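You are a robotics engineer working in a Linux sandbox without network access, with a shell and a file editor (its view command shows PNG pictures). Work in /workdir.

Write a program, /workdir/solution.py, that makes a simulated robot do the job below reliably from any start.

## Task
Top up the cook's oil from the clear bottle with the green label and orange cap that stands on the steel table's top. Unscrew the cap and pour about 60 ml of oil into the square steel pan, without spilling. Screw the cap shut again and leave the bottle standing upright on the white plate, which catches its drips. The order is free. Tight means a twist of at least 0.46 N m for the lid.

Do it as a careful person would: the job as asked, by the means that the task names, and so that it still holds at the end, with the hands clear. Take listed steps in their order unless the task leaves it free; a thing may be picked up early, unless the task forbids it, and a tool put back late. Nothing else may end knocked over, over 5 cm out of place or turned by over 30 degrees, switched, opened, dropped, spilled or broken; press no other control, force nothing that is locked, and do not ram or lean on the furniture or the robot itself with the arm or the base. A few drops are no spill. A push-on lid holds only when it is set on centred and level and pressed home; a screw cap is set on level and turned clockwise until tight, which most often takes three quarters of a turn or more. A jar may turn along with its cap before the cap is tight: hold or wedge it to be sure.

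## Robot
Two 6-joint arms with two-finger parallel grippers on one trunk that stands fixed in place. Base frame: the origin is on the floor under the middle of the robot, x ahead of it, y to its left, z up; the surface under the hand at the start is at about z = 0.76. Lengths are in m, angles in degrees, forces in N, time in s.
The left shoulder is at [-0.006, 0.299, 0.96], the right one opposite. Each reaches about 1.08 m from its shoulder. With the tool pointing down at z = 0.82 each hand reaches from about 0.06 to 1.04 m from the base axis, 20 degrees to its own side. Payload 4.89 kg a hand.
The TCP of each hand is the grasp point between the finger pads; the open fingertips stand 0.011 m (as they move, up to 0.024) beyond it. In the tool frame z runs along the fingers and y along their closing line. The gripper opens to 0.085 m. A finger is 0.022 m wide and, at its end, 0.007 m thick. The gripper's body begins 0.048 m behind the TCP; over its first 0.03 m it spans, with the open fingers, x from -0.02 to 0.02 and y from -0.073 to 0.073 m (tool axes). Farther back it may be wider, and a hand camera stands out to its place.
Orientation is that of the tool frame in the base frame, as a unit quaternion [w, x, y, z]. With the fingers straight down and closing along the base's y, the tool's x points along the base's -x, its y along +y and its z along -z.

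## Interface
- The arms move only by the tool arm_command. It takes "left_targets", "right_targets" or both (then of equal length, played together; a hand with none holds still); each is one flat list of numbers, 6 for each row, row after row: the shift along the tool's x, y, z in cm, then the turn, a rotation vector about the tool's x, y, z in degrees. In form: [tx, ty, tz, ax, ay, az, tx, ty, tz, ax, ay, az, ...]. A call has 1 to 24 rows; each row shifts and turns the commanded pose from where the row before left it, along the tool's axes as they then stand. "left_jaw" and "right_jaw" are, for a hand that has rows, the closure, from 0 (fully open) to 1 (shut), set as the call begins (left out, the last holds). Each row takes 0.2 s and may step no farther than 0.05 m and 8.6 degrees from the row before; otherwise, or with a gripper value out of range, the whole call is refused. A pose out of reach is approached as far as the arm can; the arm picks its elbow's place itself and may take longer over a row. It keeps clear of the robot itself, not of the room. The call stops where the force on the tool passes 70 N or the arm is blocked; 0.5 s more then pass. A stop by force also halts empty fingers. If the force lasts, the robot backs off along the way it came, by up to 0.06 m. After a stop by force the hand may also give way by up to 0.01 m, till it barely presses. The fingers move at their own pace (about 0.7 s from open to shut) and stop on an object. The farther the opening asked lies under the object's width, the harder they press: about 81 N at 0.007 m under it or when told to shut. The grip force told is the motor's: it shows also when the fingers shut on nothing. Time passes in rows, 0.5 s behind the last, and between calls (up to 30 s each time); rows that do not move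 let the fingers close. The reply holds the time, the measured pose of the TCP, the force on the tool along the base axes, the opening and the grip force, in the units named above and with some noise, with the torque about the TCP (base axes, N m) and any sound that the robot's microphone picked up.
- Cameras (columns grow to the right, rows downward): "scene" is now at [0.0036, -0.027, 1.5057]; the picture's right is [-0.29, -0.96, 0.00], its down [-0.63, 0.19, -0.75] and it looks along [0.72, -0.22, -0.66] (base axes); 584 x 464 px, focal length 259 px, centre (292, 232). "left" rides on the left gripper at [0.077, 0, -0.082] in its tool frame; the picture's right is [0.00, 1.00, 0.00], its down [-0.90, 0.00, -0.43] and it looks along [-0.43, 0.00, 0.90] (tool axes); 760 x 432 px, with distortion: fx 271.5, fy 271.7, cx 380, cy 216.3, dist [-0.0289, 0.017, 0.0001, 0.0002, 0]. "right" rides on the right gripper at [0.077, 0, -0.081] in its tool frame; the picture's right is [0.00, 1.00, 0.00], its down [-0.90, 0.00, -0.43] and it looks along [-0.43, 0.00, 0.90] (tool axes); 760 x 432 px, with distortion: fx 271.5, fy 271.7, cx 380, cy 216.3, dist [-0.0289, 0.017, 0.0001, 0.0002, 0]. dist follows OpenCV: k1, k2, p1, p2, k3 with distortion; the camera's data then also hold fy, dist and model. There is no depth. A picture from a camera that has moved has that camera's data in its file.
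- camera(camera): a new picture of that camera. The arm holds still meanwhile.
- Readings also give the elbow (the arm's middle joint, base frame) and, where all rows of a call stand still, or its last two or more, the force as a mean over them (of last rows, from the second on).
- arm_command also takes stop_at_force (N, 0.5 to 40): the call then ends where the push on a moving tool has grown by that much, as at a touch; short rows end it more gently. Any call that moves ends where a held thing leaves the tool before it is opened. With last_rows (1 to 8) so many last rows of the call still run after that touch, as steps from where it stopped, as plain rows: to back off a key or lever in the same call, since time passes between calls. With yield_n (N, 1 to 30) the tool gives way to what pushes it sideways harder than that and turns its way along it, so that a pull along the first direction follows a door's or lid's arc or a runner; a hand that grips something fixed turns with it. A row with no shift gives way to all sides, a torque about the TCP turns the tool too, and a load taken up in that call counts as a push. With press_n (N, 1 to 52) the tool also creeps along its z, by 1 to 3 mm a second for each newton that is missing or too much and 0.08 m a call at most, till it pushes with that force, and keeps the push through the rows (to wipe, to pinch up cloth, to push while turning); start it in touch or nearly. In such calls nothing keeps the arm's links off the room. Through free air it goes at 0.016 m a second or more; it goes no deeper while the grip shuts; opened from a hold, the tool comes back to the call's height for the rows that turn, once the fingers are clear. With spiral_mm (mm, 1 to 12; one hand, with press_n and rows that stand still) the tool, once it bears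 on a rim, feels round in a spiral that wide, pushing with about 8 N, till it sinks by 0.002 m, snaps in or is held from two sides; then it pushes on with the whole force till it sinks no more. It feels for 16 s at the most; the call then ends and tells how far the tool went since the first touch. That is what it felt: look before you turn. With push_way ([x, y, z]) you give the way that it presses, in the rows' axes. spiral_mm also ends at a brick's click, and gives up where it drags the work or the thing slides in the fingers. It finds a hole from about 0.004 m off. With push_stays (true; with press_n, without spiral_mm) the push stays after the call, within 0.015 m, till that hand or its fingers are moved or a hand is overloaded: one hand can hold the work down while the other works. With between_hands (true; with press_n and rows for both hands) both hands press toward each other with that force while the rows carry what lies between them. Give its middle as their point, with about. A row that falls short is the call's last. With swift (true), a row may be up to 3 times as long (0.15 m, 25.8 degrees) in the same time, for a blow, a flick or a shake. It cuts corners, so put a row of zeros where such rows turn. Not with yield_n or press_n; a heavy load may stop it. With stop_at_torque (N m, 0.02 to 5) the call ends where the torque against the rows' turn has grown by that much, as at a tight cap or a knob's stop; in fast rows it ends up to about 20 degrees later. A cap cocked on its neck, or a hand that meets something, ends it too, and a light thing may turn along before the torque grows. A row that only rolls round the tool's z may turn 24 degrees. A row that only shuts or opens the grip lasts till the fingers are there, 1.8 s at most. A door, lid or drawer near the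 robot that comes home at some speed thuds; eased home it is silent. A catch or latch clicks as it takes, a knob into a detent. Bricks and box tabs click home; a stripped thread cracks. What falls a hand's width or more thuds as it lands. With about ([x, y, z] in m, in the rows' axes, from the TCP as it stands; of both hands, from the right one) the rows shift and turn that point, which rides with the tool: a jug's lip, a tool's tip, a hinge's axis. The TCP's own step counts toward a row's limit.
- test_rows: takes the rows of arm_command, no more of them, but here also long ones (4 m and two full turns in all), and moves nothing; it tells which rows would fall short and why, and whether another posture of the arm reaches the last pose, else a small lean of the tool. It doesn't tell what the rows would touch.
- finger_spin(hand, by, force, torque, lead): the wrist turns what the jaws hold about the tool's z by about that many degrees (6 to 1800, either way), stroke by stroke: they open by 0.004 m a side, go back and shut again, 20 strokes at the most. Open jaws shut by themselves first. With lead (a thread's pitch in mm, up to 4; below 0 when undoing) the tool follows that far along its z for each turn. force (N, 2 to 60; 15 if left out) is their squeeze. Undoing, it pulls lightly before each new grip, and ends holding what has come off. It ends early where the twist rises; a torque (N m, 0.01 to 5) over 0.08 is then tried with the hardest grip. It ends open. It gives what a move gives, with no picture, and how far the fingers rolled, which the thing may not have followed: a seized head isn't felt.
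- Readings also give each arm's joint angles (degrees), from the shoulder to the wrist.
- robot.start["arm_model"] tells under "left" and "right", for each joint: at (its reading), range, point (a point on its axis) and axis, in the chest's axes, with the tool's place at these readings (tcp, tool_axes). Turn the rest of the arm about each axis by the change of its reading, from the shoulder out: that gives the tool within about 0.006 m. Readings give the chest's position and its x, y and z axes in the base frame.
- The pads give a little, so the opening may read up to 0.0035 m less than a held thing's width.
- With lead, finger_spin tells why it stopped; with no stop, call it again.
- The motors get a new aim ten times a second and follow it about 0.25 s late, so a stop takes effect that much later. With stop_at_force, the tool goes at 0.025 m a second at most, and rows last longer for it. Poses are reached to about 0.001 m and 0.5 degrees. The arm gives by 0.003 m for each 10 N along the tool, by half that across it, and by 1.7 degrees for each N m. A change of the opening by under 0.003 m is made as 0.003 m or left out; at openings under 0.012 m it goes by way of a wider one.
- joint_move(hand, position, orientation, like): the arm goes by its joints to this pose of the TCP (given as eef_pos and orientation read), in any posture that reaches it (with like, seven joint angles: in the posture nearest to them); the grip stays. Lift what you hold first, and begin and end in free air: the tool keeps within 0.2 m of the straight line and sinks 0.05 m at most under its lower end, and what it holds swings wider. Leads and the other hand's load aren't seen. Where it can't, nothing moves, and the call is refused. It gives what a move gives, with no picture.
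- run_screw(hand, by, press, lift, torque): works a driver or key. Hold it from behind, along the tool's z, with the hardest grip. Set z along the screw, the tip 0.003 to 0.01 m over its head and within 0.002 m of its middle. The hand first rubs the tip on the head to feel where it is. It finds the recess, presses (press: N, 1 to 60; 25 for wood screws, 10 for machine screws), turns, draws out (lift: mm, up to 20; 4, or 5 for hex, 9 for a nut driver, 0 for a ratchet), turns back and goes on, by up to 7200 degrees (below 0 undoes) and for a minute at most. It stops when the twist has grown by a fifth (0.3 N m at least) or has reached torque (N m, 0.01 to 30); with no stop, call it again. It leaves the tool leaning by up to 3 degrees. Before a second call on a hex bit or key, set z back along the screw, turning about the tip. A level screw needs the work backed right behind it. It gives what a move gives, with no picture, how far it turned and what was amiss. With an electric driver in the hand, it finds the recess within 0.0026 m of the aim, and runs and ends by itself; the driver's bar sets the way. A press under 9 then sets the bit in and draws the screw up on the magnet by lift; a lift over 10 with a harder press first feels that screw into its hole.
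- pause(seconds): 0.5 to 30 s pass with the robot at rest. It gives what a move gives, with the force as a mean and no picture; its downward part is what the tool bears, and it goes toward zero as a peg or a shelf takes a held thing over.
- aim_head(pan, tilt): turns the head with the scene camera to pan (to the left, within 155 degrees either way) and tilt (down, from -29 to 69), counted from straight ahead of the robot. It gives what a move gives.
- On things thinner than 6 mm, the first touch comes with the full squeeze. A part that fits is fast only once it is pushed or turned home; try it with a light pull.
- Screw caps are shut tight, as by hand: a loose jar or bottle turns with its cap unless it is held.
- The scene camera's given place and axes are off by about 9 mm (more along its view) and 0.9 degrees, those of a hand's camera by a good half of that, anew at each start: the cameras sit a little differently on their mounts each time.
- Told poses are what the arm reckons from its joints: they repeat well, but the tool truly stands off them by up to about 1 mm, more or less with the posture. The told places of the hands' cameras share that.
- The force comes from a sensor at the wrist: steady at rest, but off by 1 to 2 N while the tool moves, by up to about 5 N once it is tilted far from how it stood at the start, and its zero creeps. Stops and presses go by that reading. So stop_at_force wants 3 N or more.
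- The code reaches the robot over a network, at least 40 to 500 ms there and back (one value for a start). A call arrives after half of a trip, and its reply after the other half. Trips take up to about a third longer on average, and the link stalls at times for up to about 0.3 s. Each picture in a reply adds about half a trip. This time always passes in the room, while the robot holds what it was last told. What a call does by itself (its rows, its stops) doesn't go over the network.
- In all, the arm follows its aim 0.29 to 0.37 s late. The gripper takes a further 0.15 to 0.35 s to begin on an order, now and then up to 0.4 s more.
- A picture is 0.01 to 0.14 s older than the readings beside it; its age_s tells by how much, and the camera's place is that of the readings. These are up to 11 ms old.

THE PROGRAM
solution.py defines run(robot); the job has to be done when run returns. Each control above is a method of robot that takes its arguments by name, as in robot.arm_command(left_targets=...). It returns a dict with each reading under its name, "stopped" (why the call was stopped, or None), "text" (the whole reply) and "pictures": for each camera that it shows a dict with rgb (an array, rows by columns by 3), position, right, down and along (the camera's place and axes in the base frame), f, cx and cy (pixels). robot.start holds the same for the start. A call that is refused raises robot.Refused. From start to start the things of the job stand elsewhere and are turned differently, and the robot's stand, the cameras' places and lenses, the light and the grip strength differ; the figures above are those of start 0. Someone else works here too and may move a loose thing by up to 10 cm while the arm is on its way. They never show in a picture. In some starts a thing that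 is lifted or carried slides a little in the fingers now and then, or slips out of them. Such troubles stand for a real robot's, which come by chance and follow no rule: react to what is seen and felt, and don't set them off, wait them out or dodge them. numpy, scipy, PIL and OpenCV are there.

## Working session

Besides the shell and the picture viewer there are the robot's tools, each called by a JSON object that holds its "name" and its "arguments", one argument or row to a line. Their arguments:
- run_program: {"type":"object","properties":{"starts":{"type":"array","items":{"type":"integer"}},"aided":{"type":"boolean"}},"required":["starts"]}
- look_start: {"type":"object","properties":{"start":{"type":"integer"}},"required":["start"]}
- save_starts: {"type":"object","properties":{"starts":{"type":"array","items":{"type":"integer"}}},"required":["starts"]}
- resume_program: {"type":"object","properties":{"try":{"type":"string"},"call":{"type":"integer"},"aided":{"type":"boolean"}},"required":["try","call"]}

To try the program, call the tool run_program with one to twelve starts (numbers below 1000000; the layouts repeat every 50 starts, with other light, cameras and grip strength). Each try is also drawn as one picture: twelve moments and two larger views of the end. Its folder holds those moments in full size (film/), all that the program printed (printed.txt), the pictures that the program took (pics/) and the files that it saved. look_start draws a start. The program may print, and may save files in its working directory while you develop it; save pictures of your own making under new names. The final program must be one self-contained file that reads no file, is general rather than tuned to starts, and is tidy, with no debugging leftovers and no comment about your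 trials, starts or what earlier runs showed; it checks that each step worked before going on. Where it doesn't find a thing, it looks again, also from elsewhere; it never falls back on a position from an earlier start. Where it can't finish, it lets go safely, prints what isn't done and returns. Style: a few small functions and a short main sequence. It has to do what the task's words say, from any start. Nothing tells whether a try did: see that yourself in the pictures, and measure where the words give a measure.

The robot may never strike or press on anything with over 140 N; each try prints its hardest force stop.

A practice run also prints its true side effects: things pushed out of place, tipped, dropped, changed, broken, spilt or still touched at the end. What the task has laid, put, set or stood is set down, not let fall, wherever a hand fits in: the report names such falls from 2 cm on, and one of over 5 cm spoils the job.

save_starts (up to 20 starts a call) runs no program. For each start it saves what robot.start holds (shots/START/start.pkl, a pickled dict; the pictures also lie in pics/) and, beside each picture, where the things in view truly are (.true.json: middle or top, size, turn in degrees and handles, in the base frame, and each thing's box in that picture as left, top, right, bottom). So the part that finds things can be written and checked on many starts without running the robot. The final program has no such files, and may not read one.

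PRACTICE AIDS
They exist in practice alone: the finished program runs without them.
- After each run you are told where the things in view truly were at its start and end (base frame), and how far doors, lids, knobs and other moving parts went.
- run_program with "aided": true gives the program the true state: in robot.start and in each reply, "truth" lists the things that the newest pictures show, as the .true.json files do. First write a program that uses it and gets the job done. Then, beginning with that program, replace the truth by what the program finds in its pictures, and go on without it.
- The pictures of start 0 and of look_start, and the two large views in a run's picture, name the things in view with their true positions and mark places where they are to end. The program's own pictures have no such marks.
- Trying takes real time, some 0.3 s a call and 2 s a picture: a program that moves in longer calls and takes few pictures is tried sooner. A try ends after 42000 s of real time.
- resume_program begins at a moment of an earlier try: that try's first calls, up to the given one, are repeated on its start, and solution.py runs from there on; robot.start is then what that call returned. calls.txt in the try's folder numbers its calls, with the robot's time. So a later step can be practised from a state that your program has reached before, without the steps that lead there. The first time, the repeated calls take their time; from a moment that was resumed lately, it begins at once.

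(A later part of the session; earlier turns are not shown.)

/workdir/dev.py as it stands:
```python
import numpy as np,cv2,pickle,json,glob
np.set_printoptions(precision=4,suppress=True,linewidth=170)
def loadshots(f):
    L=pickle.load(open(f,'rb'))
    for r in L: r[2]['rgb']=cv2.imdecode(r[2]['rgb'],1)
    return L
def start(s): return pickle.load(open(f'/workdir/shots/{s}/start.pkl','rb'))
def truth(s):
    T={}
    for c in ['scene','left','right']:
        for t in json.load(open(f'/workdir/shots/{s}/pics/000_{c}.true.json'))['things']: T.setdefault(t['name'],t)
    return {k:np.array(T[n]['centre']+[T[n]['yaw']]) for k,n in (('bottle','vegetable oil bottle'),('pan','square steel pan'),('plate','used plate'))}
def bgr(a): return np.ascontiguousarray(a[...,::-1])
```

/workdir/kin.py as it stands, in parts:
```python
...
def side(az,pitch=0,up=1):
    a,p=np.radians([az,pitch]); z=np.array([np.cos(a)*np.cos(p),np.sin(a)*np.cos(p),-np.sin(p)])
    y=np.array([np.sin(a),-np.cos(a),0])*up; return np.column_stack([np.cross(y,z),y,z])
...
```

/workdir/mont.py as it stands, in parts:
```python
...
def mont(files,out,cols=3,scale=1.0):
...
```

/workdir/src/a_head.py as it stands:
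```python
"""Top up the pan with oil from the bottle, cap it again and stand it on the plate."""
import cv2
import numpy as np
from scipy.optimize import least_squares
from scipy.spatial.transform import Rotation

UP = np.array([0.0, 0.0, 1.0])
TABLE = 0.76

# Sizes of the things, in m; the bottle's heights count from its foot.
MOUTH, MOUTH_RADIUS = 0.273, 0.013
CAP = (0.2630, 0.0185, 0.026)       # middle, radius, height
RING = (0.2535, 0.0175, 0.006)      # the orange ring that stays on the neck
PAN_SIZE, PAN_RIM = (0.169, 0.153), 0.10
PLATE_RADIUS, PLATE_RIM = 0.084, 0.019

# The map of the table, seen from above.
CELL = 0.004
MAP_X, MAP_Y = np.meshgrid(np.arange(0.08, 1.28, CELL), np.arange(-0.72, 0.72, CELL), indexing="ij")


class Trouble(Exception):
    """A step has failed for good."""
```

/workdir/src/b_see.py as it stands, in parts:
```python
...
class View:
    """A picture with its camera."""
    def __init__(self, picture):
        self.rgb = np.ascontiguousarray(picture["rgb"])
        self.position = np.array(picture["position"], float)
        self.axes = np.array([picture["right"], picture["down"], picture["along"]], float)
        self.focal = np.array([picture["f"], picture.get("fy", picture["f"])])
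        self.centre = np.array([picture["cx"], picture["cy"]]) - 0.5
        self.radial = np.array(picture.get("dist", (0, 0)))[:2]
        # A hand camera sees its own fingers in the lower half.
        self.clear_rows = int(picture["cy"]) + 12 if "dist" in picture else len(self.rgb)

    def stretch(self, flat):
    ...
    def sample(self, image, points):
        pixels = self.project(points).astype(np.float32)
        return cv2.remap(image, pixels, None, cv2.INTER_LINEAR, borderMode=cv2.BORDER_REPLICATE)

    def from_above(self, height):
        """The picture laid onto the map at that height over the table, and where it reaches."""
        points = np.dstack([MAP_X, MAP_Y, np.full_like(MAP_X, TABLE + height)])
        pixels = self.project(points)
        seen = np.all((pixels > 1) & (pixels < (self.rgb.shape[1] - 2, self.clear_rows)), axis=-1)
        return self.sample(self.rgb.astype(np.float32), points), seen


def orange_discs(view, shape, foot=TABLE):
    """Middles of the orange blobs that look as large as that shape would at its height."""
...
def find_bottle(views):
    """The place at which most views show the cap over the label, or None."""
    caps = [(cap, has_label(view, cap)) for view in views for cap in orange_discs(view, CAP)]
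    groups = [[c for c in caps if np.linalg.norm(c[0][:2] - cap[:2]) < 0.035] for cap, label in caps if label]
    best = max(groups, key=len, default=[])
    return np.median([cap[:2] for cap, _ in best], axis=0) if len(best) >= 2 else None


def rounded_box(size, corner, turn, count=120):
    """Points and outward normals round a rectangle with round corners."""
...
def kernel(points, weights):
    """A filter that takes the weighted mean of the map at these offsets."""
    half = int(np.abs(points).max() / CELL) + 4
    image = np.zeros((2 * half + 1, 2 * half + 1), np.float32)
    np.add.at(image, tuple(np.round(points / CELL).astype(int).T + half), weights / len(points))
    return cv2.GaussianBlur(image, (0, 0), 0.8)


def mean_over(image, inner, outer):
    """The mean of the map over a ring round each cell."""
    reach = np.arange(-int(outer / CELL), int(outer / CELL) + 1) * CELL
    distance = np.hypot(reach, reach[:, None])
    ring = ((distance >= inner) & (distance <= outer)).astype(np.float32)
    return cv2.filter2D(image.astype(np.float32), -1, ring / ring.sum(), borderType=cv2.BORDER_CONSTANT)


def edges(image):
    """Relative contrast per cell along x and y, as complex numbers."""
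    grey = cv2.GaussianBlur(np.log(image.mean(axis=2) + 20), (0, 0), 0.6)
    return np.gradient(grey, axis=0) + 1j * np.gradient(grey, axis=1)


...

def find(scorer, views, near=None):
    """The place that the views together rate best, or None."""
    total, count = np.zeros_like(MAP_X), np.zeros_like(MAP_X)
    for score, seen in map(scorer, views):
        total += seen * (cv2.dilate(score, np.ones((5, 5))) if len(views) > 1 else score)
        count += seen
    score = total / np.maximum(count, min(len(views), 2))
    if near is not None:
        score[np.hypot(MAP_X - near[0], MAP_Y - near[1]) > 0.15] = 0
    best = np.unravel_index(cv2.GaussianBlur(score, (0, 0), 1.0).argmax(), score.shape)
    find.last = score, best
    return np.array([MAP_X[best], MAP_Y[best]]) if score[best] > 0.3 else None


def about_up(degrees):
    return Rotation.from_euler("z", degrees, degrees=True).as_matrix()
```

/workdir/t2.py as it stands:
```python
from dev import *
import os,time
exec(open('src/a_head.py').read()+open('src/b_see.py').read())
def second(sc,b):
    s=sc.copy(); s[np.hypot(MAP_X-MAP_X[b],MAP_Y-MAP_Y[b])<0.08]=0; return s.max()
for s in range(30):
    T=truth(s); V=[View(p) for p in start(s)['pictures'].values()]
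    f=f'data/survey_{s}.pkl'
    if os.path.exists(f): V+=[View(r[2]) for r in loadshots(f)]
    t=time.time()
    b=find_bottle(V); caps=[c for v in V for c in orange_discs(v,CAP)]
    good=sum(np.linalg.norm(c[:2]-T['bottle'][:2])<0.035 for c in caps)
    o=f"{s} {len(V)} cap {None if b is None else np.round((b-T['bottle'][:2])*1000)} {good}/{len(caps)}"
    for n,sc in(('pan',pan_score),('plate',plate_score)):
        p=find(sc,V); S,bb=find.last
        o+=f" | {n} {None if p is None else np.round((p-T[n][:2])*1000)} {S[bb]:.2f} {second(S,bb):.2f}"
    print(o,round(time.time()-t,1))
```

View /workdir/v/a.png

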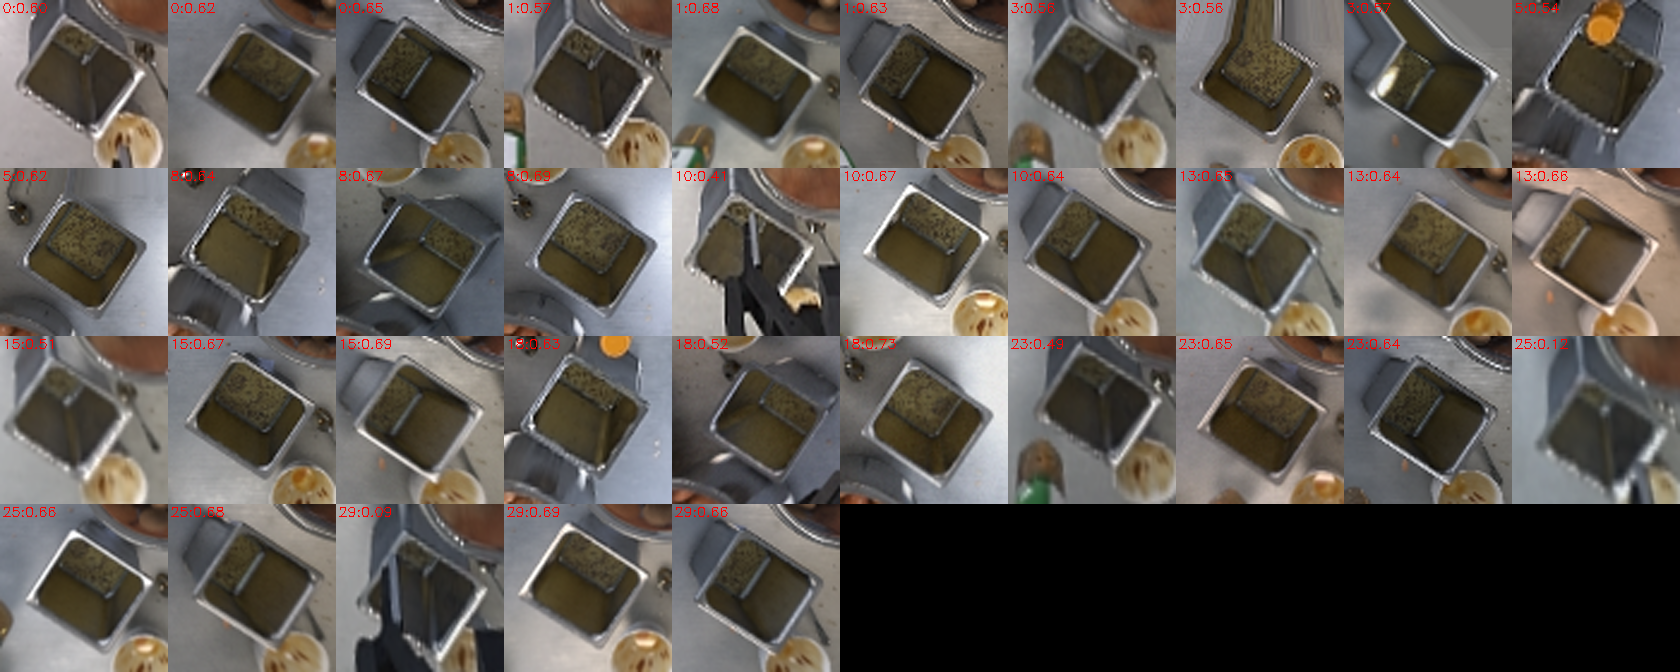

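```bash
cd /workdir; python3 - <<'E'
s=open('src/b_see.py').read()
s=s.replace('''        # A hand camera sees its own fingers in the lower half.
        self.clear_rows = int(picture["cy"]) + 12 if "dist" in picture else len(self.rgb)
''','''        self.on_hand = "dist" in picture
''')
s=s.replace('''        seen = np.all((pixels > 1) & (pixels < (self.rgb.shape[1] - 2, self.clear_rows)), axis=-1)
''','''        seen = np.all((pixels > 1) & (pixels < np.array(self.rgb.shape[1::-1]) - 2), axis=-1)
        if self.on_hand:    # its own fingers hide the lower middle
            across, down = np.moveaxis(pixels - self.centre, -1, 0)
            seen &= down < 32 + 0.45 * np.maximum(np.abs(across) - 150, 0)
''')
a=s.index('def edges(');b=s.index('def find(')
s=s[:a]+'''def slopes(image, blur=0.6):
    """Relative change of one channel per cell along x and y, as complex numbers."""
    level = cv2.GaussianBlur(np.log(image + 20), (0, 0), blur)
    return np.gradient(level, axis=0) + 1j * np.gradient(level, axis=1)


def match(field, points, wanted):
    """How well a field of directions agrees with the wanted ones round each cell, up to 1."""
    return sum(cv2.filter2D(part(field).astype(np.float32), -1, kernel(points, part(wanted)))
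               for part in (np.real, np.imag))


def pan_score(view):
    """A bright square rim round a dark, olive inside."""
    image, seen = view.from_above(PAN_RIM)
    red, green, blue = cv2.split(cv2.GaussianBlur(image, (0, 0), 1) + 5)
    olive = (blue < 0.92 * green) & (red > 0.85 * green) & (red < 1.4 * green) & (green < 135)
    slope = slopes(image[..., 2])
    field = slope / np.hypot(np.abs(slope), 0.06)
    rims = [rounded_box(PAN_OPENING, 0.022, turn) for turn in range(0, 180, 6)]
    score = np.max([match(field, points, normals @ [1, 1j]) for points, normals in rims], axis=0)
    return score * np.minimum(mean_over(olive, 0, 0.055) / 0.5, 1), mean_over(seen, 0, 0.095) > 0.93


def plate_score(view):
    """A round edge, lighter or darker than the table, with a plain white rim inside it."""
    image, seen = view.from_above(PLATE_RIM)
    white = (image.min(axis=2) > 0.75 * image.max(axis=2)) & (image.min(axis=2) > 110)
    slope = slopes(image.mean(axis=2))
    points, normals = rounded_box(2 * [2 * PLATE_RADIUS], PLATE_RADIUS, 0)
    score = match(slope ** 2 / (np.abs(slope) ** 2 + 0.015 ** 2), points, (normals @ [1, 1j]) ** 2)
    return score * mean_over(white, 0.045, 0.075) ** 2, mean_over(seen, 0, 0.09) > 0.93


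def clearance_map(views, bottle):
    """For each cell, how far it is from anything but bare steel; the bottle doesn't count."""
    busy, count = np.zeros_like(MAP_X), np.zeros_like(MAP_X)
    for view in views:
        image, seen = view.from_above(0.0)
        red, green, blue = (slopes(channel, 1.2) for channel in cv2.split(image))
        smooth = cv2.GaussianBlur(image, (0, 0), 1.5)
        edge = (np.abs(green) > 0.035) | (np.abs(red - blue) > 0.02)
        coloured = (smooth.min(axis=2) < 0.68 * smooth.max(axis=2)) | (smooth.max(axis=2) < 55)
        busy += seen * cv2.dilate((edge | coloured).astype(np.uint8), np.ones((3, 3)))
        count += seen
    free = (busy < 0.6 * count) | (np.hypot(MAP_X - bottle[0], MAP_Y - bottle[1]) < 0.06)
    free = cv2.morphologyEx(free.astype(np.uint8), cv2.MORPH_CLOSE, np.ones((5, 5)))
    return cv2.distanceTransform(free, cv2.DIST_L2, 5) * CELL


'''+s[b:]
s+='''

def bottle_turn(view, place):
    """The turn of the bottle's flat sides about the vertical, from the label's lower edge; or None."""
    toward = (view.position[:2] - place) / np.linalg.norm(view.position[:2] - place)
    across, along = np.meshgrid(np.arange(-0.033, 0.0331, 0.001), np.arange(0.075, -0.03, -0.0003), indexing="ij")
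    flat = place + along[..., None] * toward + across[..., None] * [-toward[1], toward[0]]
    red, green, blue = cv2.split(view.sample(view.rgb.astype(np.float32),
                                             np.dstack([flat, np.full_like(along, TABLE + LABEL_FOOT)])))
    greenness = cv2.blur((green - np.maximum(red, 0.9 * blue)) / (green + red + 20), (3, 1))
    hit = greenness > 0.1
    lines = np.flatnonzero(hit.any(axis=1))
    if len(lines) < 35:
        return None
    edge = flat[lines, hit.argmax(axis=1)[lines]]

    def misses(guess):
        beyond = np.abs((edge - guess[:2]) @ about_up(guess[2])[:2, :2]) - (LABEL_WIDTH / 2 - LABEL_CORNER)
        distance = np.linalg.norm(np.maximum(beyond, 0), axis=1) + np.minimum(beyond.max(axis=1), 0)
        return np.r_[distance - LABEL_CORNER, 0.15 * (guess[:2] - place)]

    fits = [least_squares(misses, [*place, turn], loss="cauchy", f_scale=0.001, x_scale=[0.001, 0.001, 2])
            for turn in range(0, 90, 15)]
    best = min(fits, key=lambda fit: fit.cost)
    bottle_turn.last = best, edge
    return best.x[2] if np.median(np.abs(best.fun)) < 0.001 else None
'''
open('src/b_see.py','w').write(s)
s=open('src/a_head.py').read()
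s=s.replace('PAN_SIZE, PAN_RIM = (0.169, 0.153), 0.10','LABEL_FOOT, LABEL_WIDTH, LABEL_CORNER = 0.040, 0.076, 0.02\nPAN_OPENING, PAN_RIM, PAN_RADIUS = (0.146, 0.130), 0.10, 0.11')
open('src/a_head.py','w').write(s)
E
sed -i 's/for s in range(30):/from mont import mont\nL=[]\nfor s in [0,1,3,5,8,10,13,15,18,23,25,29]:/' t2.py
cat >> t2.py <<'E'
    c=clearance_map(V,T['bottle']); im=bgr(V[0].from_above(0)[0].astype(np.uint8)); im[c==0]=im[c==0]*0.4+[0,0,150]; im[(c>0.07),1]=220; L.append(im[::-1,::-1])
mont(L,'v/a.png',4)
E
python3 t2.py
```

```text
0 7 cap [-2. -1.] 5/6 | pan [-6.  0.] 0.81 0.43 | plate [-9. 13.] 0.84 0.20 3.8
1 7 cap [ 9. -1.] 3/3 | pan [ 0. -2.] 0.83 0.40 | plate [4. 1.] 0.88 0.27 3.9
3 7 cap [ 6. -9.] 5/6 | pan [-2. -8.] 0.77 0.37 | plate [ -5. -10.] 0.85 0.21 3.8
5 7 cap [ 2. -4.] 5/5 | pan [-6.  4.] 0.79 0.43 | plate [1. 1.] 0.78 0.24 3.5
8 7 cap [ 1. -9.] 2/2 | pan [0. 2.] 0.84 0.43 | plate [ 3. -1.] 0.65 0.22 4.0
10 7 cap [-6. -6.] 3/3 | pan [-6. -8.] 0.76 0.42 | plate [-2. -4.] 0.86 0.22 3.8
13 7 cap [10. -1.] 3/8 | pan [ 2. -4.] 0.85 0.39 | plate [ 2. -1.] 0.81 0.28 3.8
15 7 cap [ 2. -3.] 5/5 | pan [ -6. -16.] 0.76 0.53 | plate [  0. -16.] 0.89 0.23 3.8
18 7 cap [-1. -0.] 5/5 | pan [-10.   8.] 0.69 0.40 | plate [-2. -6.] 0.69 0.26 4.0
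23 7 cap [11.  8.] 4/5 | pan [-10.   4.] 0.80 0.42 | plate [-3.  4.] 0.89 0.15 3.8
25 7 cap [4. 9.] 2/3 | pan [-2.  6.] 0.72 0.37 | plate [10.  8.] 0.85 0.26 3.8
29 7 cap [9. 3.] 6/7 | pan [-2. -4.] 0.68 0.45 | plate [ 6. -2.] 0.65 0.18 3.8
```

View /workdir/v/a.png

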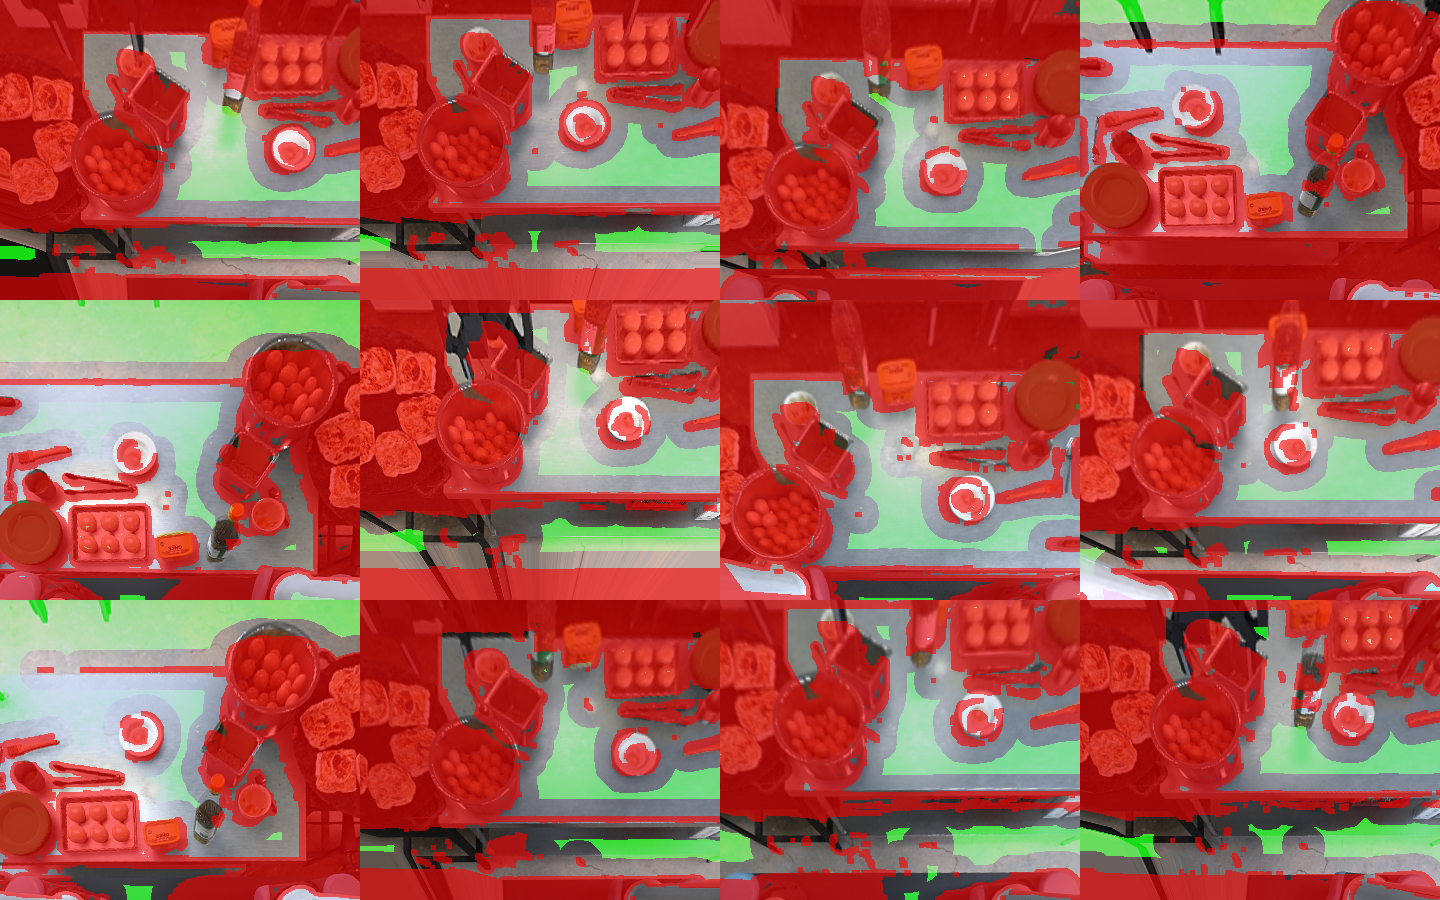

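```bash
cd /workdir; cat > src/c_arm.py <<'E'


# ---------------------------------------------------------------- moving

def tool(azimuth, pitch=90.0, camera_up=False):
    """Tool axes for fingers that point that way and that far down, closing horizontally."""
    spin = Rotation.from_euler("ZYZ", [azimuth, 90 + pitch, 180 * camera_up], degrees=True)
    return spin.as_matrix()


def at(place, height):
    return np.array([place[0], place[1], TABLE + height])


class Rig:
    """The robot with its newest readings."""

    def __init__(self, robot):
        self.robot, self.now = robot, robot.start
        self.left, self.right = Arm(self, "left"), Arm(self, "right")

    def call(self, control, **arguments):
        self.now = getattr(self.robot, control)(**arguments)
        return self.now

    def look(self, camera):
        return View(self.robot.camera(camera=camera)["pictures"][camera])


class Arm:
    """One arm: its kinematics and its moves."""

    FLIPPED = np.array([0, 40, 0, 100, 50, -85, 0.0])   # wrist over a level hand

    def __init__(self, rig, name):
        self.rig, self.name, self.side = rig, name, 1 if name == "left" else -1
        model, chest = rig.now["arm_model"][name], np.array(rig.now["chest position"])
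        self.home, self.limits = np.array(model["at"]), np.array(model["range"])
        self.points, self.axes = np.array(model["point"]) + chest, np.array(model["axis"])
        self.tip, self.tip_axes = np.array(model["tcp"]) + chest, np.array(model["tool_axes"]).T
        self.base = self.points[0, :2]

    def read(self, what):
        return np.array(self.rig.now[f"{self.name}_{what}"])

    def pose(self):
        return self.read("eef_pos"), Rotation.from_quat(np.roll(self.read("orientation"), -1)).as_matrix()

    def look(self):
        return self.rig.look(self.name)

    def bearing(self, place):
        return np.degrees(np.arctan2(*(place[:2] - self.base)[::-1]))

    def solve(self, position, axes, joints):
        """Joint angles near the given ones for that pose, with room to spare; or None."""
        for _ in range(40):
            turns = Rotation.from_rotvec(self.axes * np.radians(joints - self.home)[:, None]).as_matrix()
            spin, shift, points, ways = np.eye(3), np.zeros(3), [], []
            for point, axis, turn in zip(self.points, self.axes, turns):
                points.append(spin @ point + shift)
                ways.append(spin @ axis)
                spin, shift = spin @ turn, shift + spin @ (point - turn @ point)
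            tip = spin @ self.tip + shift
            error = np.r_[position - tip, Rotation.from_matrix(axes @ (spin @ self.tip_axes).T).as_rotvec()]
            if np.abs(error).max() < 0.001:
                return joints if 14 < joints[3] < 150 and 20 < abs(joints[5]) < 160 else None
            jacobian = np.hstack([np.cross(ways, tip - points), ways]).T
            step = jacobian.T @ np.linalg.solve(jacobian @ jacobian.T + 1e-4 * np.eye(6), error)
            joints = np.clip(joints + np.degrees(step) * min(1, 0.4 / np.abs(step).max()), *self.limits.T)
        return None

    def reaches(self, positions, axes, flipped=False):
        return all(self.solve(p, axes, self.FLIPPED if flipped else self.home) is not None for p in positions)

    def follow(self, poses, step=0.04, turn=8.0, **options):
        """Go through the poses in straight lines; tell why it stopped short, if it did."""
        rows, (here, facing) = [], self.pose()
        for position, axes in poses:
            swing = Rotation.from_matrix(facing.T @ axes).as_rotvec()
            count = int(max(np.linalg.norm(position - here) / step, np.degrees(np.linalg.norm(swing)) / turn)) + 1
            for k in range(count):
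                now = facing @ Rotation.from_rotvec(swing * k / count).as_matrix()
                rows.append(np.r_[now.T @ (position - here) * 100, np.degrees(swing)] / count)
            here, facing = position, axes
        for part in np.array_split(rows, (len(rows) + 23) // 24):
            reply = self.rig.call("arm_command", **{f"{self.name}_targets": part.ravel().tolist()}, **options)
            if reply["stopped"]:
                return reply["stopped"]
        return None

    def move(self, position=None, axes=None, **options):
        here, facing = self.pose()
        return self.follow([(here if position is None else position, facing if axes is None else axes)], **options)

    def go(self, position=None, axes=None, **options):
        """A move that has to arrive."""
        stopped = self.move(position, axes, **options)
        if stopped:
            raise Trouble(f"the {self.name} arm stopped: {stopped}")

    def shift(self, by, **options):
        self.go(self.pose()[0] + by, **options)

    def swing(self, position, axes, flipped):
        """Go by the joints, into the one or the other posture of the wrist."""
        joints = self.solve(position, axes, self.FLIPPED if flipped else self.home)
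        like = self.FLIPPED if flipped else self.home
        self.rig.call("joint_move", hand=self.name, position=position.tolist(),
                      orientation=np.roll(Rotation.from_matrix(axes).as_quat(), 1).tolist(),
                      like=(like if joints is None else joints).tolist())

    def jaw(self, closure):
        """Set the fingers and return their opening."""
        self.rig.call("arm_command", **{f"{self.name}_targets": [0.0] * 18, f"{self.name}_jaw": closure})
        return self.read("gripper_width")

    def weigh(self, seconds=0.5):
        """The downward force on the hand."""
        self.rig.call("pause", seconds=seconds)
        return -self.read("mean force")[2]

    def park(self):
        """Up and out of the other arm's way, fingers down."""
        here = self.pose()[0]
        place = np.array([0.45, 0.3 * self.side, TABLE + 0.5])
        if here[2] < TABLE + 0.4:
            self.move(here + (TABLE + 0.42 - here[2]) * UP + 0.04 * np.r_[self.base - here[:2], 0])
        if self.read("joint angles")[5] < 0:
            self.swing(place, tool(0), flipped=False)
        else:
            self.go(place, tool(0))
E
cat > src/d_job.py <<'E'


# ---------------------------------------------------------------- planning

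CAP_HOLD = 0.268            # where the fingers meet the cap
BODY_HOLD = 0.125           # and the body
BODY_CLOSURE = 0.24
POUR_HEIGHT = 0.18          # of the hand that pours


class Scene:
    """Where the things are and where the table is free."""

    def __init__(self, rig):
        views = [View(picture) for picture in rig.now["pictures"].values()]
        for x, y, pitch in ((0.42, 0.2, 75), (0.5, 0.2, 58), (0.3, 0.3, 90), (0.65, 0.35, 70)):
            for arm in (rig.left, rig.right):
                arm.go(np.array([x, y * arm.side, TABLE + 0.51]), tool(0, pitch))
                views.append(arm.look())
            if len(views) > 5:
                self.bottle, self.pan, self.plate = find_bottle(views), find(pan_score, views), find(plate_score, views)
                if not any(thing is None for thing in (self.bottle, self.pan, self.plate)):
                    self.clearance = clearance_map(views, self.bottle)
                    return
        raise Trouble("the bottle, the pan and the plate were not all found")

    def room(self, places):
        """The free radius round these places."""
        rows, columns = np.moveaxis(np.round((places - [MAP_X[0, 0], MAP_Y[0, 0]]) / CELL).astype(int), -1, 0)
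        return self.clearance[np.clip(rows, 0, MAP_X.shape[0] - 1), np.clip(columns, 0, MAP_X.shape[1] - 1)]

    def route(self, start, goal):
        """A corner on the best way for the bottle, and how high to carry it."""
        corners = np.dstack([MAP_X, MAP_Y])[::5, ::5].reshape(-1, 1, 2)
        share = np.linspace(0, 1, 25)[:, None]
        ways = np.concatenate([start + share * (corners - start), corners + share * (goal - corners)], axis=1)
        steps = np.linalg.norm(np.gradient(ways, axis=1), axis=2)
        from_pan = np.linalg.norm(ways - self.pan, axis=2) - PAN_RADIUS
        room = np.where(np.linalg.norm(ways - self.plate, axis=2) < 0.12, 0.06, self.room(ways))
        cost = steps * (1 + 100 * np.maximum(0.08 - room, 0) + 1000 * np.maximum(0.075 - from_pan, 0))
        best = cost.sum(axis=1).argmin()
        lift = 0.13 if from_pan[best].min() < 0.06 else 0.08 if room[best].min() < 0.05 else 0.04
        return corners[best, 0], lift


def choose_work_spot(scene, holder, capper):
    """A free place between pan and plate that both hands reach, and the holder's heading there."""
    places = np.dstack([MAP_X, MAP_Y])[::4, ::4].reshape(-1, 2)
    from_middle = np.linalg.norm(places - (scene.pan + scene.plate) / 2, axis=1)
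    room = np.minimum.reduce([scene.room(places), np.linalg.norm(places - scene.plate, axis=1) - PLATE_RADIUS,
                              np.linalg.norm(places - scene.pan, axis=1) - PAN_RADIUS - 0.03])
    fit = (room > 0.06) & (from_middle < 0.35) & (np.linalg.norm(places - capper.base, axis=1) < 0.78)
    cost = from_middle - 4 * np.minimum(room, 0.11)
    for spot in places[fit][np.argsort(cost[fit])]:
        if not capper.reaches([at(spot, CAP_HOLD + 0.12)], tool(capper.bearing(spot))):
            continue
        for heading in -holder.side * np.array([45, 60, 30, 75]):
            axes = tool(heading, 0, True)
            back = at(spot, BODY_HOLD) - 0.14 * axes[:, 2]
            if holder.reaches([at(spot, BODY_HOLD), back, back + 0.3 * UP], axes, flipped=True):
                return spot, heading
    raise Trouble("there is no free place that both hands reach")


# ---------------------------------------------------------------- carrying the bottle by its cap

def cap_grasp(arm, place, pitch):
    axes = tool(arm.bearing(place), pitch)
    return at(place, CAP_HOLD) - 0.013 * axes[2, 2] ** 2 * axes[:, 2], axes


def choose_carrier(rig, start, goal):
    """The arm that reaches the cap at both places with the steepest hand, and that pitch."""
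    arms = sorted((rig.left, rig.right), key=lambda arm: max(np.linalg.norm(p - arm.base) for p in (start, goal)))
    for pitch in (90, 70, 55, 40, 30, 20):
        for arm in arms:
            grasps = [cap_grasp(arm, place, pitch) for place in (start, goal)]
            if all(arm.reaches([tip, tip + 0.08 * UP, tip - 0.1 * axes[:, 2]], axes) for tip, axes in grasps):
                return arm, pitch
    raise Trouble("the bottle is out of reach")


def cap_near(view, place):
    caps = [cap[:2] for cap in orange_discs(view, CAP) if np.linalg.norm(cap[:2] - place) < 0.15]
    return min(caps, key=lambda cap: np.linalg.norm(cap - place), default=None)


def take_by_cap(rig, scene, goal):
    """Close a hand on the cap, looking on the way; return that arm and its pitch."""
    for _ in range(5):
        arm, pitch = choose_carrier(rig, scene.bottle, goal)
        (rig.left if arm is rig.right else rig.right).park()
        for gap, rise in ((0.1, 0.08), (0.08, 0.0)):
            tip, axes = cap_grasp(arm, scene.bottle, pitch)
            arm.go(tip - (gap + 0.08 * np.cos(np.radians(pitch))) * axes[:, 2] + rise * UP * (pitch < 60), axes)
            seen = cap_near(arm.look(), scene.bottle)
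            if seen is None:
                raise Trouble("the cap was lost from sight")
            moved, scene.bottle = np.linalg.norm(seen - scene.bottle), seen
            if moved > 0.025:
                break
        else:
            tip, axes = cap_grasp(arm, scene.bottle, pitch)
            arm.go(tip - 0.06 * axes[:, 2], axes, step=0.02)
            if not arm.move(tip, step=0.005, stop_at_force=5) and 0.031 < arm.jaw(1.0) < 0.041:
                return arm, pitch
            arm.jaw(0.0)
            arm.shift(-0.08 * axes[:, 2])
    raise Trouble("the cap could not be grasped")


def set_down(arm, position):
    """Lower the bottle till it is borne, by a little under that pose at the most."""
    if not arm.move(position - 0.015 * UP, step=0.003, stop_at_force=4):
        raise Trouble("nothing bears the bottle")


def carry(rig, scene, goal):
    arm, pitch = take_by_cap(rig, scene, goal)
    corner, lift = scene.route(scene.bottle, goal)
    empty = arm.weigh()
    arm.shift(lift * UP, step=0.015)
    print("weight", arm.weigh() - empty, "lift", lift, arm.name, pitch)
    grasps = [cap_grasp(arm, place, pitch) for place in (corner, goal)]
    stopped = arm.follow([(tip + lift * UP, axes) for tip, axes in grasps], step=0.02, turn=4)
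    if stopped:
        raise Trouble(stopped)
    set_down(arm, grasps[1][0])
    arm.jaw(0.0)
    arm.shift(-0.08 * grasps[1][1][:, 2], step=0.02)
    scene.bottle = goal


# ---------------------------------------------------------------- the cap

def centre_on_cap(capper, place):
    """The cap's place from two opposite sides, so that the camera's own offset drops out."""
    seen = []
    for turn in (-90, 0, 90):
        capper.go(at(place, CAP_HOLD + 0.085), tool(capper.bearing(place) + turn))
        if turn:
            seen.append(cap_near(capper.look(), place))
    if any(cap is None for cap in seen):
        raise Trouble("the cap was lost from sight")
    return np.mean(seen, axis=0)


def hold_bottle(scene, holder, capper, heading):
    """The capper turns the bottle's flat sides to the holder, which then takes the body."""
    axes = tool(heading, 0, True)
    back = at(scene.bottle, BODY_HOLD) - 0.14 * axes[:, 2]
    capper.park()
    holder.park()
    holder.swing(back + 0.3 * UP, axes, flipped=True)
    holder.go(back, step=0.025)
    scene.bottle = centre_on_cap(capper, scene.bottle)
    tip, down = cap_grasp(capper, scene.bottle, 90)
    capper.go(tip + 0.05 * UP, down)
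    capper.go(tip, step=0.005, stop_at_force=5)
    print("cap width", capper.jaw(1.0))
    holder.go(at(scene.bottle, BODY_HOLD) - 0.14 * axes[:, 2], axes)
    for _ in range(4):
        turn = bottle_turn(holder.look(), scene.bottle)
        print("turn", turn, heading)
        if turn is None:
            raise Trouble("the label was not seen")
        off = (heading - turn + 45) % 90 - 45
        if abs(off) < 2.5:
            break
        capper.go(tip, about_up(off) @ capper.pose()[1], turn=4)
    holder.go(at(scene.bottle, BODY_HOLD) - 0.07 * axes[:, 2], axes, step=0.02)
    holder.go(at(scene.bottle, BODY_HOLD), axes, step=0.005, stop_at_force=8)
    print("body width", holder.jaw(BODY_CLOSURE), holder.read("grip_force"))


def unscrew(capper):
    for _ in range(3):
        reply = capper.rig.call("finger_spin", hand=capper.name, by=-720, force=40, torque=1.5, lead=-3)
        print("unscrew", reply["stopped"], reply["fingers rolled"])
        if "come off" in (reply["stopped"] or ""):
            return capper.pose()
    raise Trouble("the cap did not come off")


def screw_on(capper, seat):
    tip, axes = seat
    capper.go(tip + 0.07 * UP, tool(capper.bearing(tip)))
    capper.go(tip + 0.07 * UP, axes)
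    capper.look()
    capper.go(tip + 0.015 * UP, axes, step=0.02)
    print("seat", capper.move(tip - 0.012 * UP, step=0.002, stop_at_force=4), capper.pose()[0] - tip)
    reply = capper.rig.call("finger_spin", hand=capper.name, by=900, force=30, torque=0.7, lead=3)
    print("screw", reply["stopped"], reply["fingers rolled"], capper.pose()[0] - tip)
    capper.jaw(0.0)
    capper.shift(0.07 * UP)
    capper.look()
E
cat > src/e_pour.py <<'E'


# ---------------------------------------------------------------- pouring

def pour_pose(holder, pan, heading, tilt):
    """The hand's pose with the bottle leaning that far toward the pan."""
    level = tool(heading, 0, True)
    toward = holder.side * level[:, 1]
    axes = Rotation.from_rotvec(np.radians(tilt) * np.cross(UP, toward)).as_matrix() @ level
    return at(pan, POUR_HEIGHT) - np.interp(tilt, [35, 55], [0.2, 0.16]) * toward, axes


def pour(scene, holder, capper):
    spot, level = holder.pose()
    for heading in -holder.side * np.array([30, 20, 45, 10, 60, 0]):
        if all(holder.reaches([p], a, True) for p, a in (pour_pose(holder, scene.pan, heading, t) for t in (0, 85))):
            break
    eye = scene.pan + 0.17 * (capper.base - scene.pan) / np.linalg.norm(capper.base - scene.pan)
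    capper.go(axes=tool(capper.bearing(eye)))
    capper.go(at(eye, 0.42), tool(capper.bearing(eye), 70))
    pan = find(pan_score, [capper.look()], scene.pan)
    print("pan", scene.pan, pan, heading)
    scene.pan = pan
    holder.look()
    upright = pour_pose(holder, pan, heading, 0)
    holder.shift((POUR_HEIGHT - BODY_HOLD) * UP, step=0.015)
    corner = at(scene.route(spot[:2], upright[0][:2])[0], POUR_HEIGHT)
    holder.follow([(corner, level), upright], step=0.02, turn=4)
    holder.look()
    holder.follow([pour_pose(holder, pan, heading, t) for t in (35, 55)], step=0.01, turn=4)
    tilt, total = 55, 0
    while total < 0.3 and tilt < 92:
        tilt += 1.5
        holder.go(*pour_pose(holder, pan, heading, tilt))
        first = holder.weigh()
        if tilt % 6 == 1 or total: holder.look()
        loss = first - holder.weigh()
        while loss > 0.04 and total < 0.3:
            total += loss
            first -= loss
            holder.look()
            loss = first - holder.weigh()
    print("tilt", tilt, total)
    capper.look()
    holder.follow([pour_pose(holder, pan, heading, t) for t in (tilt - 8,)], step=0.01, turn=8)
    holder.look()
    holder.follow([pour_pose(holder, pan, heading, t) for t in (55, 35, 0)], step=0.01, turn=4)
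    holder.look()
    holder.follow([(corner, level), (at(spot, POUR_HEIGHT), level)], step=0.02, turn=4)
    set_down(holder, spot)
    holder.look()
E
cat > src/f_main.py <<'E'


# ---------------------------------------------------------------- the job

def run(robot):
    rig = Rig(robot)
    scene = Scene(rig)
    holder, capper = (rig.right, rig.left) if scene.plate[1] < scene.pan[1] else (rig.left, rig.right)
    spot, heading = choose_work_spot(scene, holder, capper)
    print("scene", scene.bottle, scene.pan, scene.plate, spot, heading)
    carry(rig, scene, spot)
    hold_bottle(scene, holder, capper, heading)
    seat = unscrew(capper)
    capper.shift(0.07 * UP, step=0.01)
    capper.look()
    pour(scene, holder, capper)
    screw_on(capper, seat)
    holder.jaw(0.0)
    holder.shift(-0.14 * holder.pose()[1][:, 2], step=0.02)
    capper.park()
    holder.park()
    views = []
    for arm in (holder, capper):
        arm.go(np.array([scene.plate[0] - 0.2, 0.25 * arm.side, TABLE + 0.5]), tool(0, 80))
        views.append(arm.look())
    scene.plate = find(plate_score, views, scene.plate)
    print("plate", scene.plate)
    carry(rig, scene, scene.plate)
    rig.left.park()
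    rig.right.park()
E
cat > src/z_dev.py <<'E'


import pickle as _pk, sys as _sys, traceback as _tb
np.set_printoptions(precision=4, suppress=True, linewidth=170)
_shots, _log = [], open('log.txt', 'w')
_real_run = run
def print(*a):
    _log.write(' '.join(map(str, a)) + '\n'); _log.flush()
class _Spy:
    def __init__(s, r): s.r, s.start, s.Refused, s.now, s.n = r, r.start, r.Refused, r.start, 0
    def __getattr__(s, name):
        def f(**k):
            r = getattr(s.r, name)(**k); s.n += 1
            fr, who = _sys._getframe(1), []
            while fr and len(who) < 7:
                if fr.f_code.co_name not in ('call', 'look', 'follow', 'move', 'go', 'shift', '<listcomp>'): who.append(fr.f_code.co_name)
                if fr.f_code.co_name == 'run': break
                fr = fr.f_back
            who = '<'.join(who[:3])
            if name == 'camera':
                c = k['camera']; p = dict(r['pictures'][c]); p['rgb'] = cv2.imencode('.png', p['rgb'])[1]
                T = [t for t in r.get('truth', []) if t['name'] in ('vegetable oil bottle', 'square steel pan', 'used plate') or t['name'] == 'lid' and t['size'][0] < 0.05]
                _shots.append((who, c, p, T, {a: b for a, b in s.now.items() if a not in ('pictures', 'truth', 'text', 'arm_model')}, s.n))
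                print(f"  #{s.n} cam {c} {who} [{len(_shots)-1}]", *[(t['name'][-6:], t['centre'], t.get('yaw'), t.get('tilt')) for t in T])
            else:
                s.now = r; h = k.get('hand') or ('left' if 'left_targets' in k else 'right' if 'right_targets' in k else None)
                odd = [l for l in r['text'].split('\n') if not l.startswith(('t:', 'left', 'right', 'chest', 'head pan', 'stopped'))]
                if h: print(f"  #{s.n} {r['t']} {name[:3]} {h[0]} {who}", r[h + '_eef_pos'], 'F', r[h + '_force'], 'w', r[h + '_gripper_width'], r[h + '_grip_force'], (r['stopped'] or '')[:110], odd or '')
                else: print(f"  #{s.n} {r['t']} {name} {who}", r.get('left_mean force'), r.get('right_mean force'), odd or '')
            return r
        return f
def run(robot):
    try:
        _real_run(_Spy(robot))
    except Exception:
        print(_tb.format_exc()); _sys.stdout.write('FAILED ' + _tb.format_exc()[-200:])
    finally:
        _pk.dump(_shots, open('shots.pkl', 'wb'))
E
cat > build.sh <<'E'
#!/bin/bash
cd /workdir; cat src/[a-f]_*.py > final.py
if [ "$1" = final ]; then cp final.py solution.py; else cat final.py src/z_dev.py $2 > solution.py; fi
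python3 -m py_compile solution.py
E
chmod +x build.sh; ./build.sh; cat > t4.py <<'E'
from dev import *
import kin
exec(open('final.py').read())
print(np.abs(tool(30,20,True)-kin.side(30,20,1)).max(),np.abs(tool(30,70)-kin.side(30,70,-1)).max())
class R: pass
for s in [0,1,3,5,8,10,13,15,18,23,25,29]:
    r=R(); r.start=start(s); rig=Rig(r); T=truth(s)
    V=[View(p) for p in r.start['pictures'].values()]+[View(x[2]) for x in loadshots(f'data/survey_{s}.pkl')]
    sc=Scene.__new__(Scene); sc.bottle,sc.pan,sc.plate=T['bottle'][:2],T['pan'][:2],T['plate'][:2]; sc.clearance=clearance_map(V,sc.bottle)
    h,c=(rig.right, rig.left) if sc.plate[1] < sc.pan[1] else (rig.left, rig.right)
    try:
        spot,hd=choose_work_spot(sc,h,c); a,p=choose_carrier(rig,sc.bottle,spot); a2,p2=choose_carrier(rig,spot,sc.plate)
        H=[heading for heading in -h.side * np.array([30, 20, 45, 10, 60, 0]) if all(h.reaches([p], a, True) for p, a in (pour_pose(h, sc.pan, heading, t) for t in (0, 85)))]
        print(s,spot,round(sc.room(spot),3),hd,a.name,p,sc.route(sc.bottle,spot),a2.name,p2,sc.route(spot,sc.plate)[1],np.array(H))
    except Trouble as e: print(s,e)
E
python3 t4.py
```

```text
1.6653345369377348e-16 2.220446049250313e-16
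0 [ 0.624 -0.112] 0.132 45 right 70 (array([ 0.86, -0.2 ]), 0.04) right 90 0.08 [30 20 45 10 60  0]
1 [ 0.576 -0.064] 0.112 45 right 40 (array([ 0.88, -0.12]), 0.08) right 90 0.08 [30 20 45 10  0]
3 [0.496 0.016] 0.106 60 left 70 (array([ 0.76, -0.02]), 0.04) right 90 0.08 [30 20 45 10 60  0]
5 [ 0.72  -0.016] 0.143 -45 right 90 (array([ 0.46, -0.18]), 0.08) left 90 0.08 [-30 -20 -45 -10 -60   0]
8 [ 0.704 -0.016] 0.112 -45 right 90 (array([ 0.58, -0.02]), 0.08) left 90 0.04 [-30 -20 -45 -10 -60   0]
10 [ 0.672 -0.048] 0.116 45 right 55 (array([ 0.98, -0.16]), 0.04) right 90 0.08 [30 20 10  0]
13 [0.528 0.016] 0.11 45 left 70 (array([0.8 , 0.18]), 0.04) right 90 0.08 [30 20 45 10 60  0]
15 [0.512 0.016] 0.104 60 right 70 (array([ 0.84, -0.04]), 0.08) right 90 0.08 [30 20 45 10  0]
18 [0.576 0.048] 0.09 -45 left 90 (array([ 0.46, -0.06]), 0.08) left 90 0.08 [-30 -20 -45 -10 -60   0]
23 [ 0.624 -0.112] 0.137 45 right 40 (array([ 0.88, -0.12]), 0.04) right 90 0.08 [30 20 45 10 60  0]
25 [ 0.688 -0.032] 0.116 45 right 40 (array([ 1.  , -0.08]), 0.04) right 90 0.08 [30 20 10  0]
29 [ 0.656 -0.08 ] 0.118 45 right 90 (array([ 0.76, -0.16]), 0.04) right 90 0.08 [30 20 10  0]
```

{"name": "run_program", "arguments": {
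  "starts": [0,5,13],
  "aided": true
}}

```text
start 0: the program ran to its end; ended at 58 s after 33 calls; force stops 0; side effects: none; picture: runs/009_start0/film.png
truly, at the start (base frame, m): vegetable oil bottle middle [0.864, -0.202, 0.896], turned -8.0 degrees; square steel pan middle [0.79, 0.076, 0.81], turned -124.0 degrees; used plate middle [0.681, -0.441, 0.77], turned -95.0 degrees; egg middle [0.454, 0.162, 0.856], turned 1.0 degrees; lid middle [0.864, -0.202, 1.027], turned -8.0 degrees; egg middle [0.483, 0.221, 0.84], turned -20.0 degrees; egg middle [0.474, 0.143, 0.82], turned -7.0 degrees
truly, at the end (base frame, m): vegetable oil bottle middle [0.612, -0.126, 0.896], turned 5.0 degrees; square steel pan middle [0.79, 0.076, 0.81], turned -124.0 degrees; used plate middle [0.681, -0.441, 0.77], turned -95.0 degrees; lid middle [0.612, -0.126, 1.027], turned 5.0 degrees; egg middle [0.591, 0.119, 0.785], turned 87.0 degrees; egg middle [0.549, 0.131, 0.785], turned 173.0 degrees; egg middle [0.474, 0.143, 0.82], turned -7.0 degrees; egg middle [0.454, 0.162, 0.856], turned 1.0 degrees; egg middle [0.529, 0.173, 0.785], turned 149.0 degrees; egg middle [0.577, 0.169, 0.786], turned -135.0 degrees; egg middle [0.628, 0.16, 0.785], turned 119.0 degrees; egg middle [0.481, 0.178, 0.785], turned 104.0 degrees; egg middle [0.449, 0.188, 0.817], turned 36.0 degrees; egg middle [0.512, 0.194, 0.82], turned 135.0 degrees; steel tongs middle [0.845, -0.476, 0.775], turned -93.0 degrees; steel basin middle [0.553, 0.211, 0.822], turned -90.0 degrees
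FAILED                   ~~~~~~~~~~~~~^^^^^^^^^^^^^^^^^^^^^^
  File "solution.py", line 507, in centre_on_cap
    raise Trouble("the cap was lost from sight")
<run_path>.Trouble: the cap was lost from sight

start 5: the program ran to its end; ended at 295 s after 173 calls; force stops 0; side effects: oil bottle tipped; picture: runs/009_start5/film.png
truly, at the start (base frame, m): vegetable oil bottle middle [0.456, -0.199, 0.896], turned -32.0 degrees; square steel pan middle [0.71, -0.276, 0.81], turned 56.0 degrees; used plate middle [0.831, 0.243, 0.77], turned 19.0 degrees; lid middle [0.456, -0.199, 1.027], turned -32.0 degrees; small white bowl middle [0.54, -0.369, 0.791], turned 90.0 degrees; eggshell chip middle [0.57, -0.284, 0.762], turned 90.0 degrees
truly, at the end (base frame, m): vegetable oil bottle middle [0.747, -0.016, 0.799], turned -26.0 degrees; square steel pan middle [0.71, -0.276, 0.81], turned 56.0 degrees; used plate middle [0.832, 0.246, 0.77], turned 18.0 degrees

start 13: the program ran to its end; ended at 63 s after 33 calls; force stops 0; side effects: none; picture: runs/009_start13/film.png
truly, at the start (base frame, m): vegetable oil bottle middle [0.855, 0.166, 0.896], turned -99.0 degrees; square steel pan middle [0.59, 0.276, 0.81], turned -124.0 degrees; used plate middle [0.466, -0.259, 0.77], turned 159.0 degrees; egg middle [0.406, 0.506, 0.823], turned 155.0 degrees; egg middle [0.458, 0.401, 0.789], turned -160.0 degrees; egg middle [0.36, 0.52, 0.838], turned -32.0 degrees; egg middle [0.361, 0.479, 0.822], turned 93.0 degrees; egg middle [0.428, 0.36, 0.785], turned 119.0 degrees; steel basin middle [0.354, 0.411, 0.822], turned -90.0 degrees; lid middle [0.855, 0.166, 1.027], turned -99.0 degrees; egg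 middle [0.438, 0.44, 0.785], turned 134.0 degrees; fried dough scrap middle [0.484, 0.531, 0.798], turned -90.0 degrees; egg middle [0.408, 0.401, 0.785], turned 64.0 degrees; egg middle [0.429, 0.483, 0.791], turned -51.0 degrees; egg middle [0.312, 0.394, 0.82], turned 135.0 degrees; egg middle [0.283, 0.421, 0.84], turned -20.0 degrees
truly, at the end (base frame, m): vegetable oil bottle middle [0.519, 0.004, 0.896], turned -123.0 degrees; square steel pan middle [0.59, 0.276, 0.81], turned -124.0 degrees; used plate middle [0.466, -0.259, 0.77], turned 159.0 degrees; lid middle [0.519, 0.004, 1.027], turned -123.0 degrees; steel tongs middle [0.645, -0.276, 0.775], turned -93.0 degrees; dough crumb middle [0.42, 0.165, 0.761], turned -90.0 degrees; dough ball middle [0.771, -0.145, 0.781]; dough ball middle [0.773, -0.23, 0.781]; dough ball middle [0.775, -0.316, 0.781]; dough tray middle [0.815, -0.23, 0.769], turned -88.0 degrees; oil brush middle [0.5, -0.495, 0.766], turned -78.0 degrees; dough ball middle [0.854, -0.142, 0.781]; steel oil dish middle [0.64, -0.49, 0.784], turned -90.0 degrees; dough ball middle [0.858, -0.226, 0.781]; lid middle [0.875, 0.025, 0.818], turned -82.0 degrees
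FAILED                   ~~~~~~~~~~~~~^^^^^^^^^^^^^^^^^^^^^^
  File "solution.py", line 507, in centre_on_cap
    raise Trouble("the cap was lost from sight")
<run_path>.Trouble: the cap was lost from sight
```

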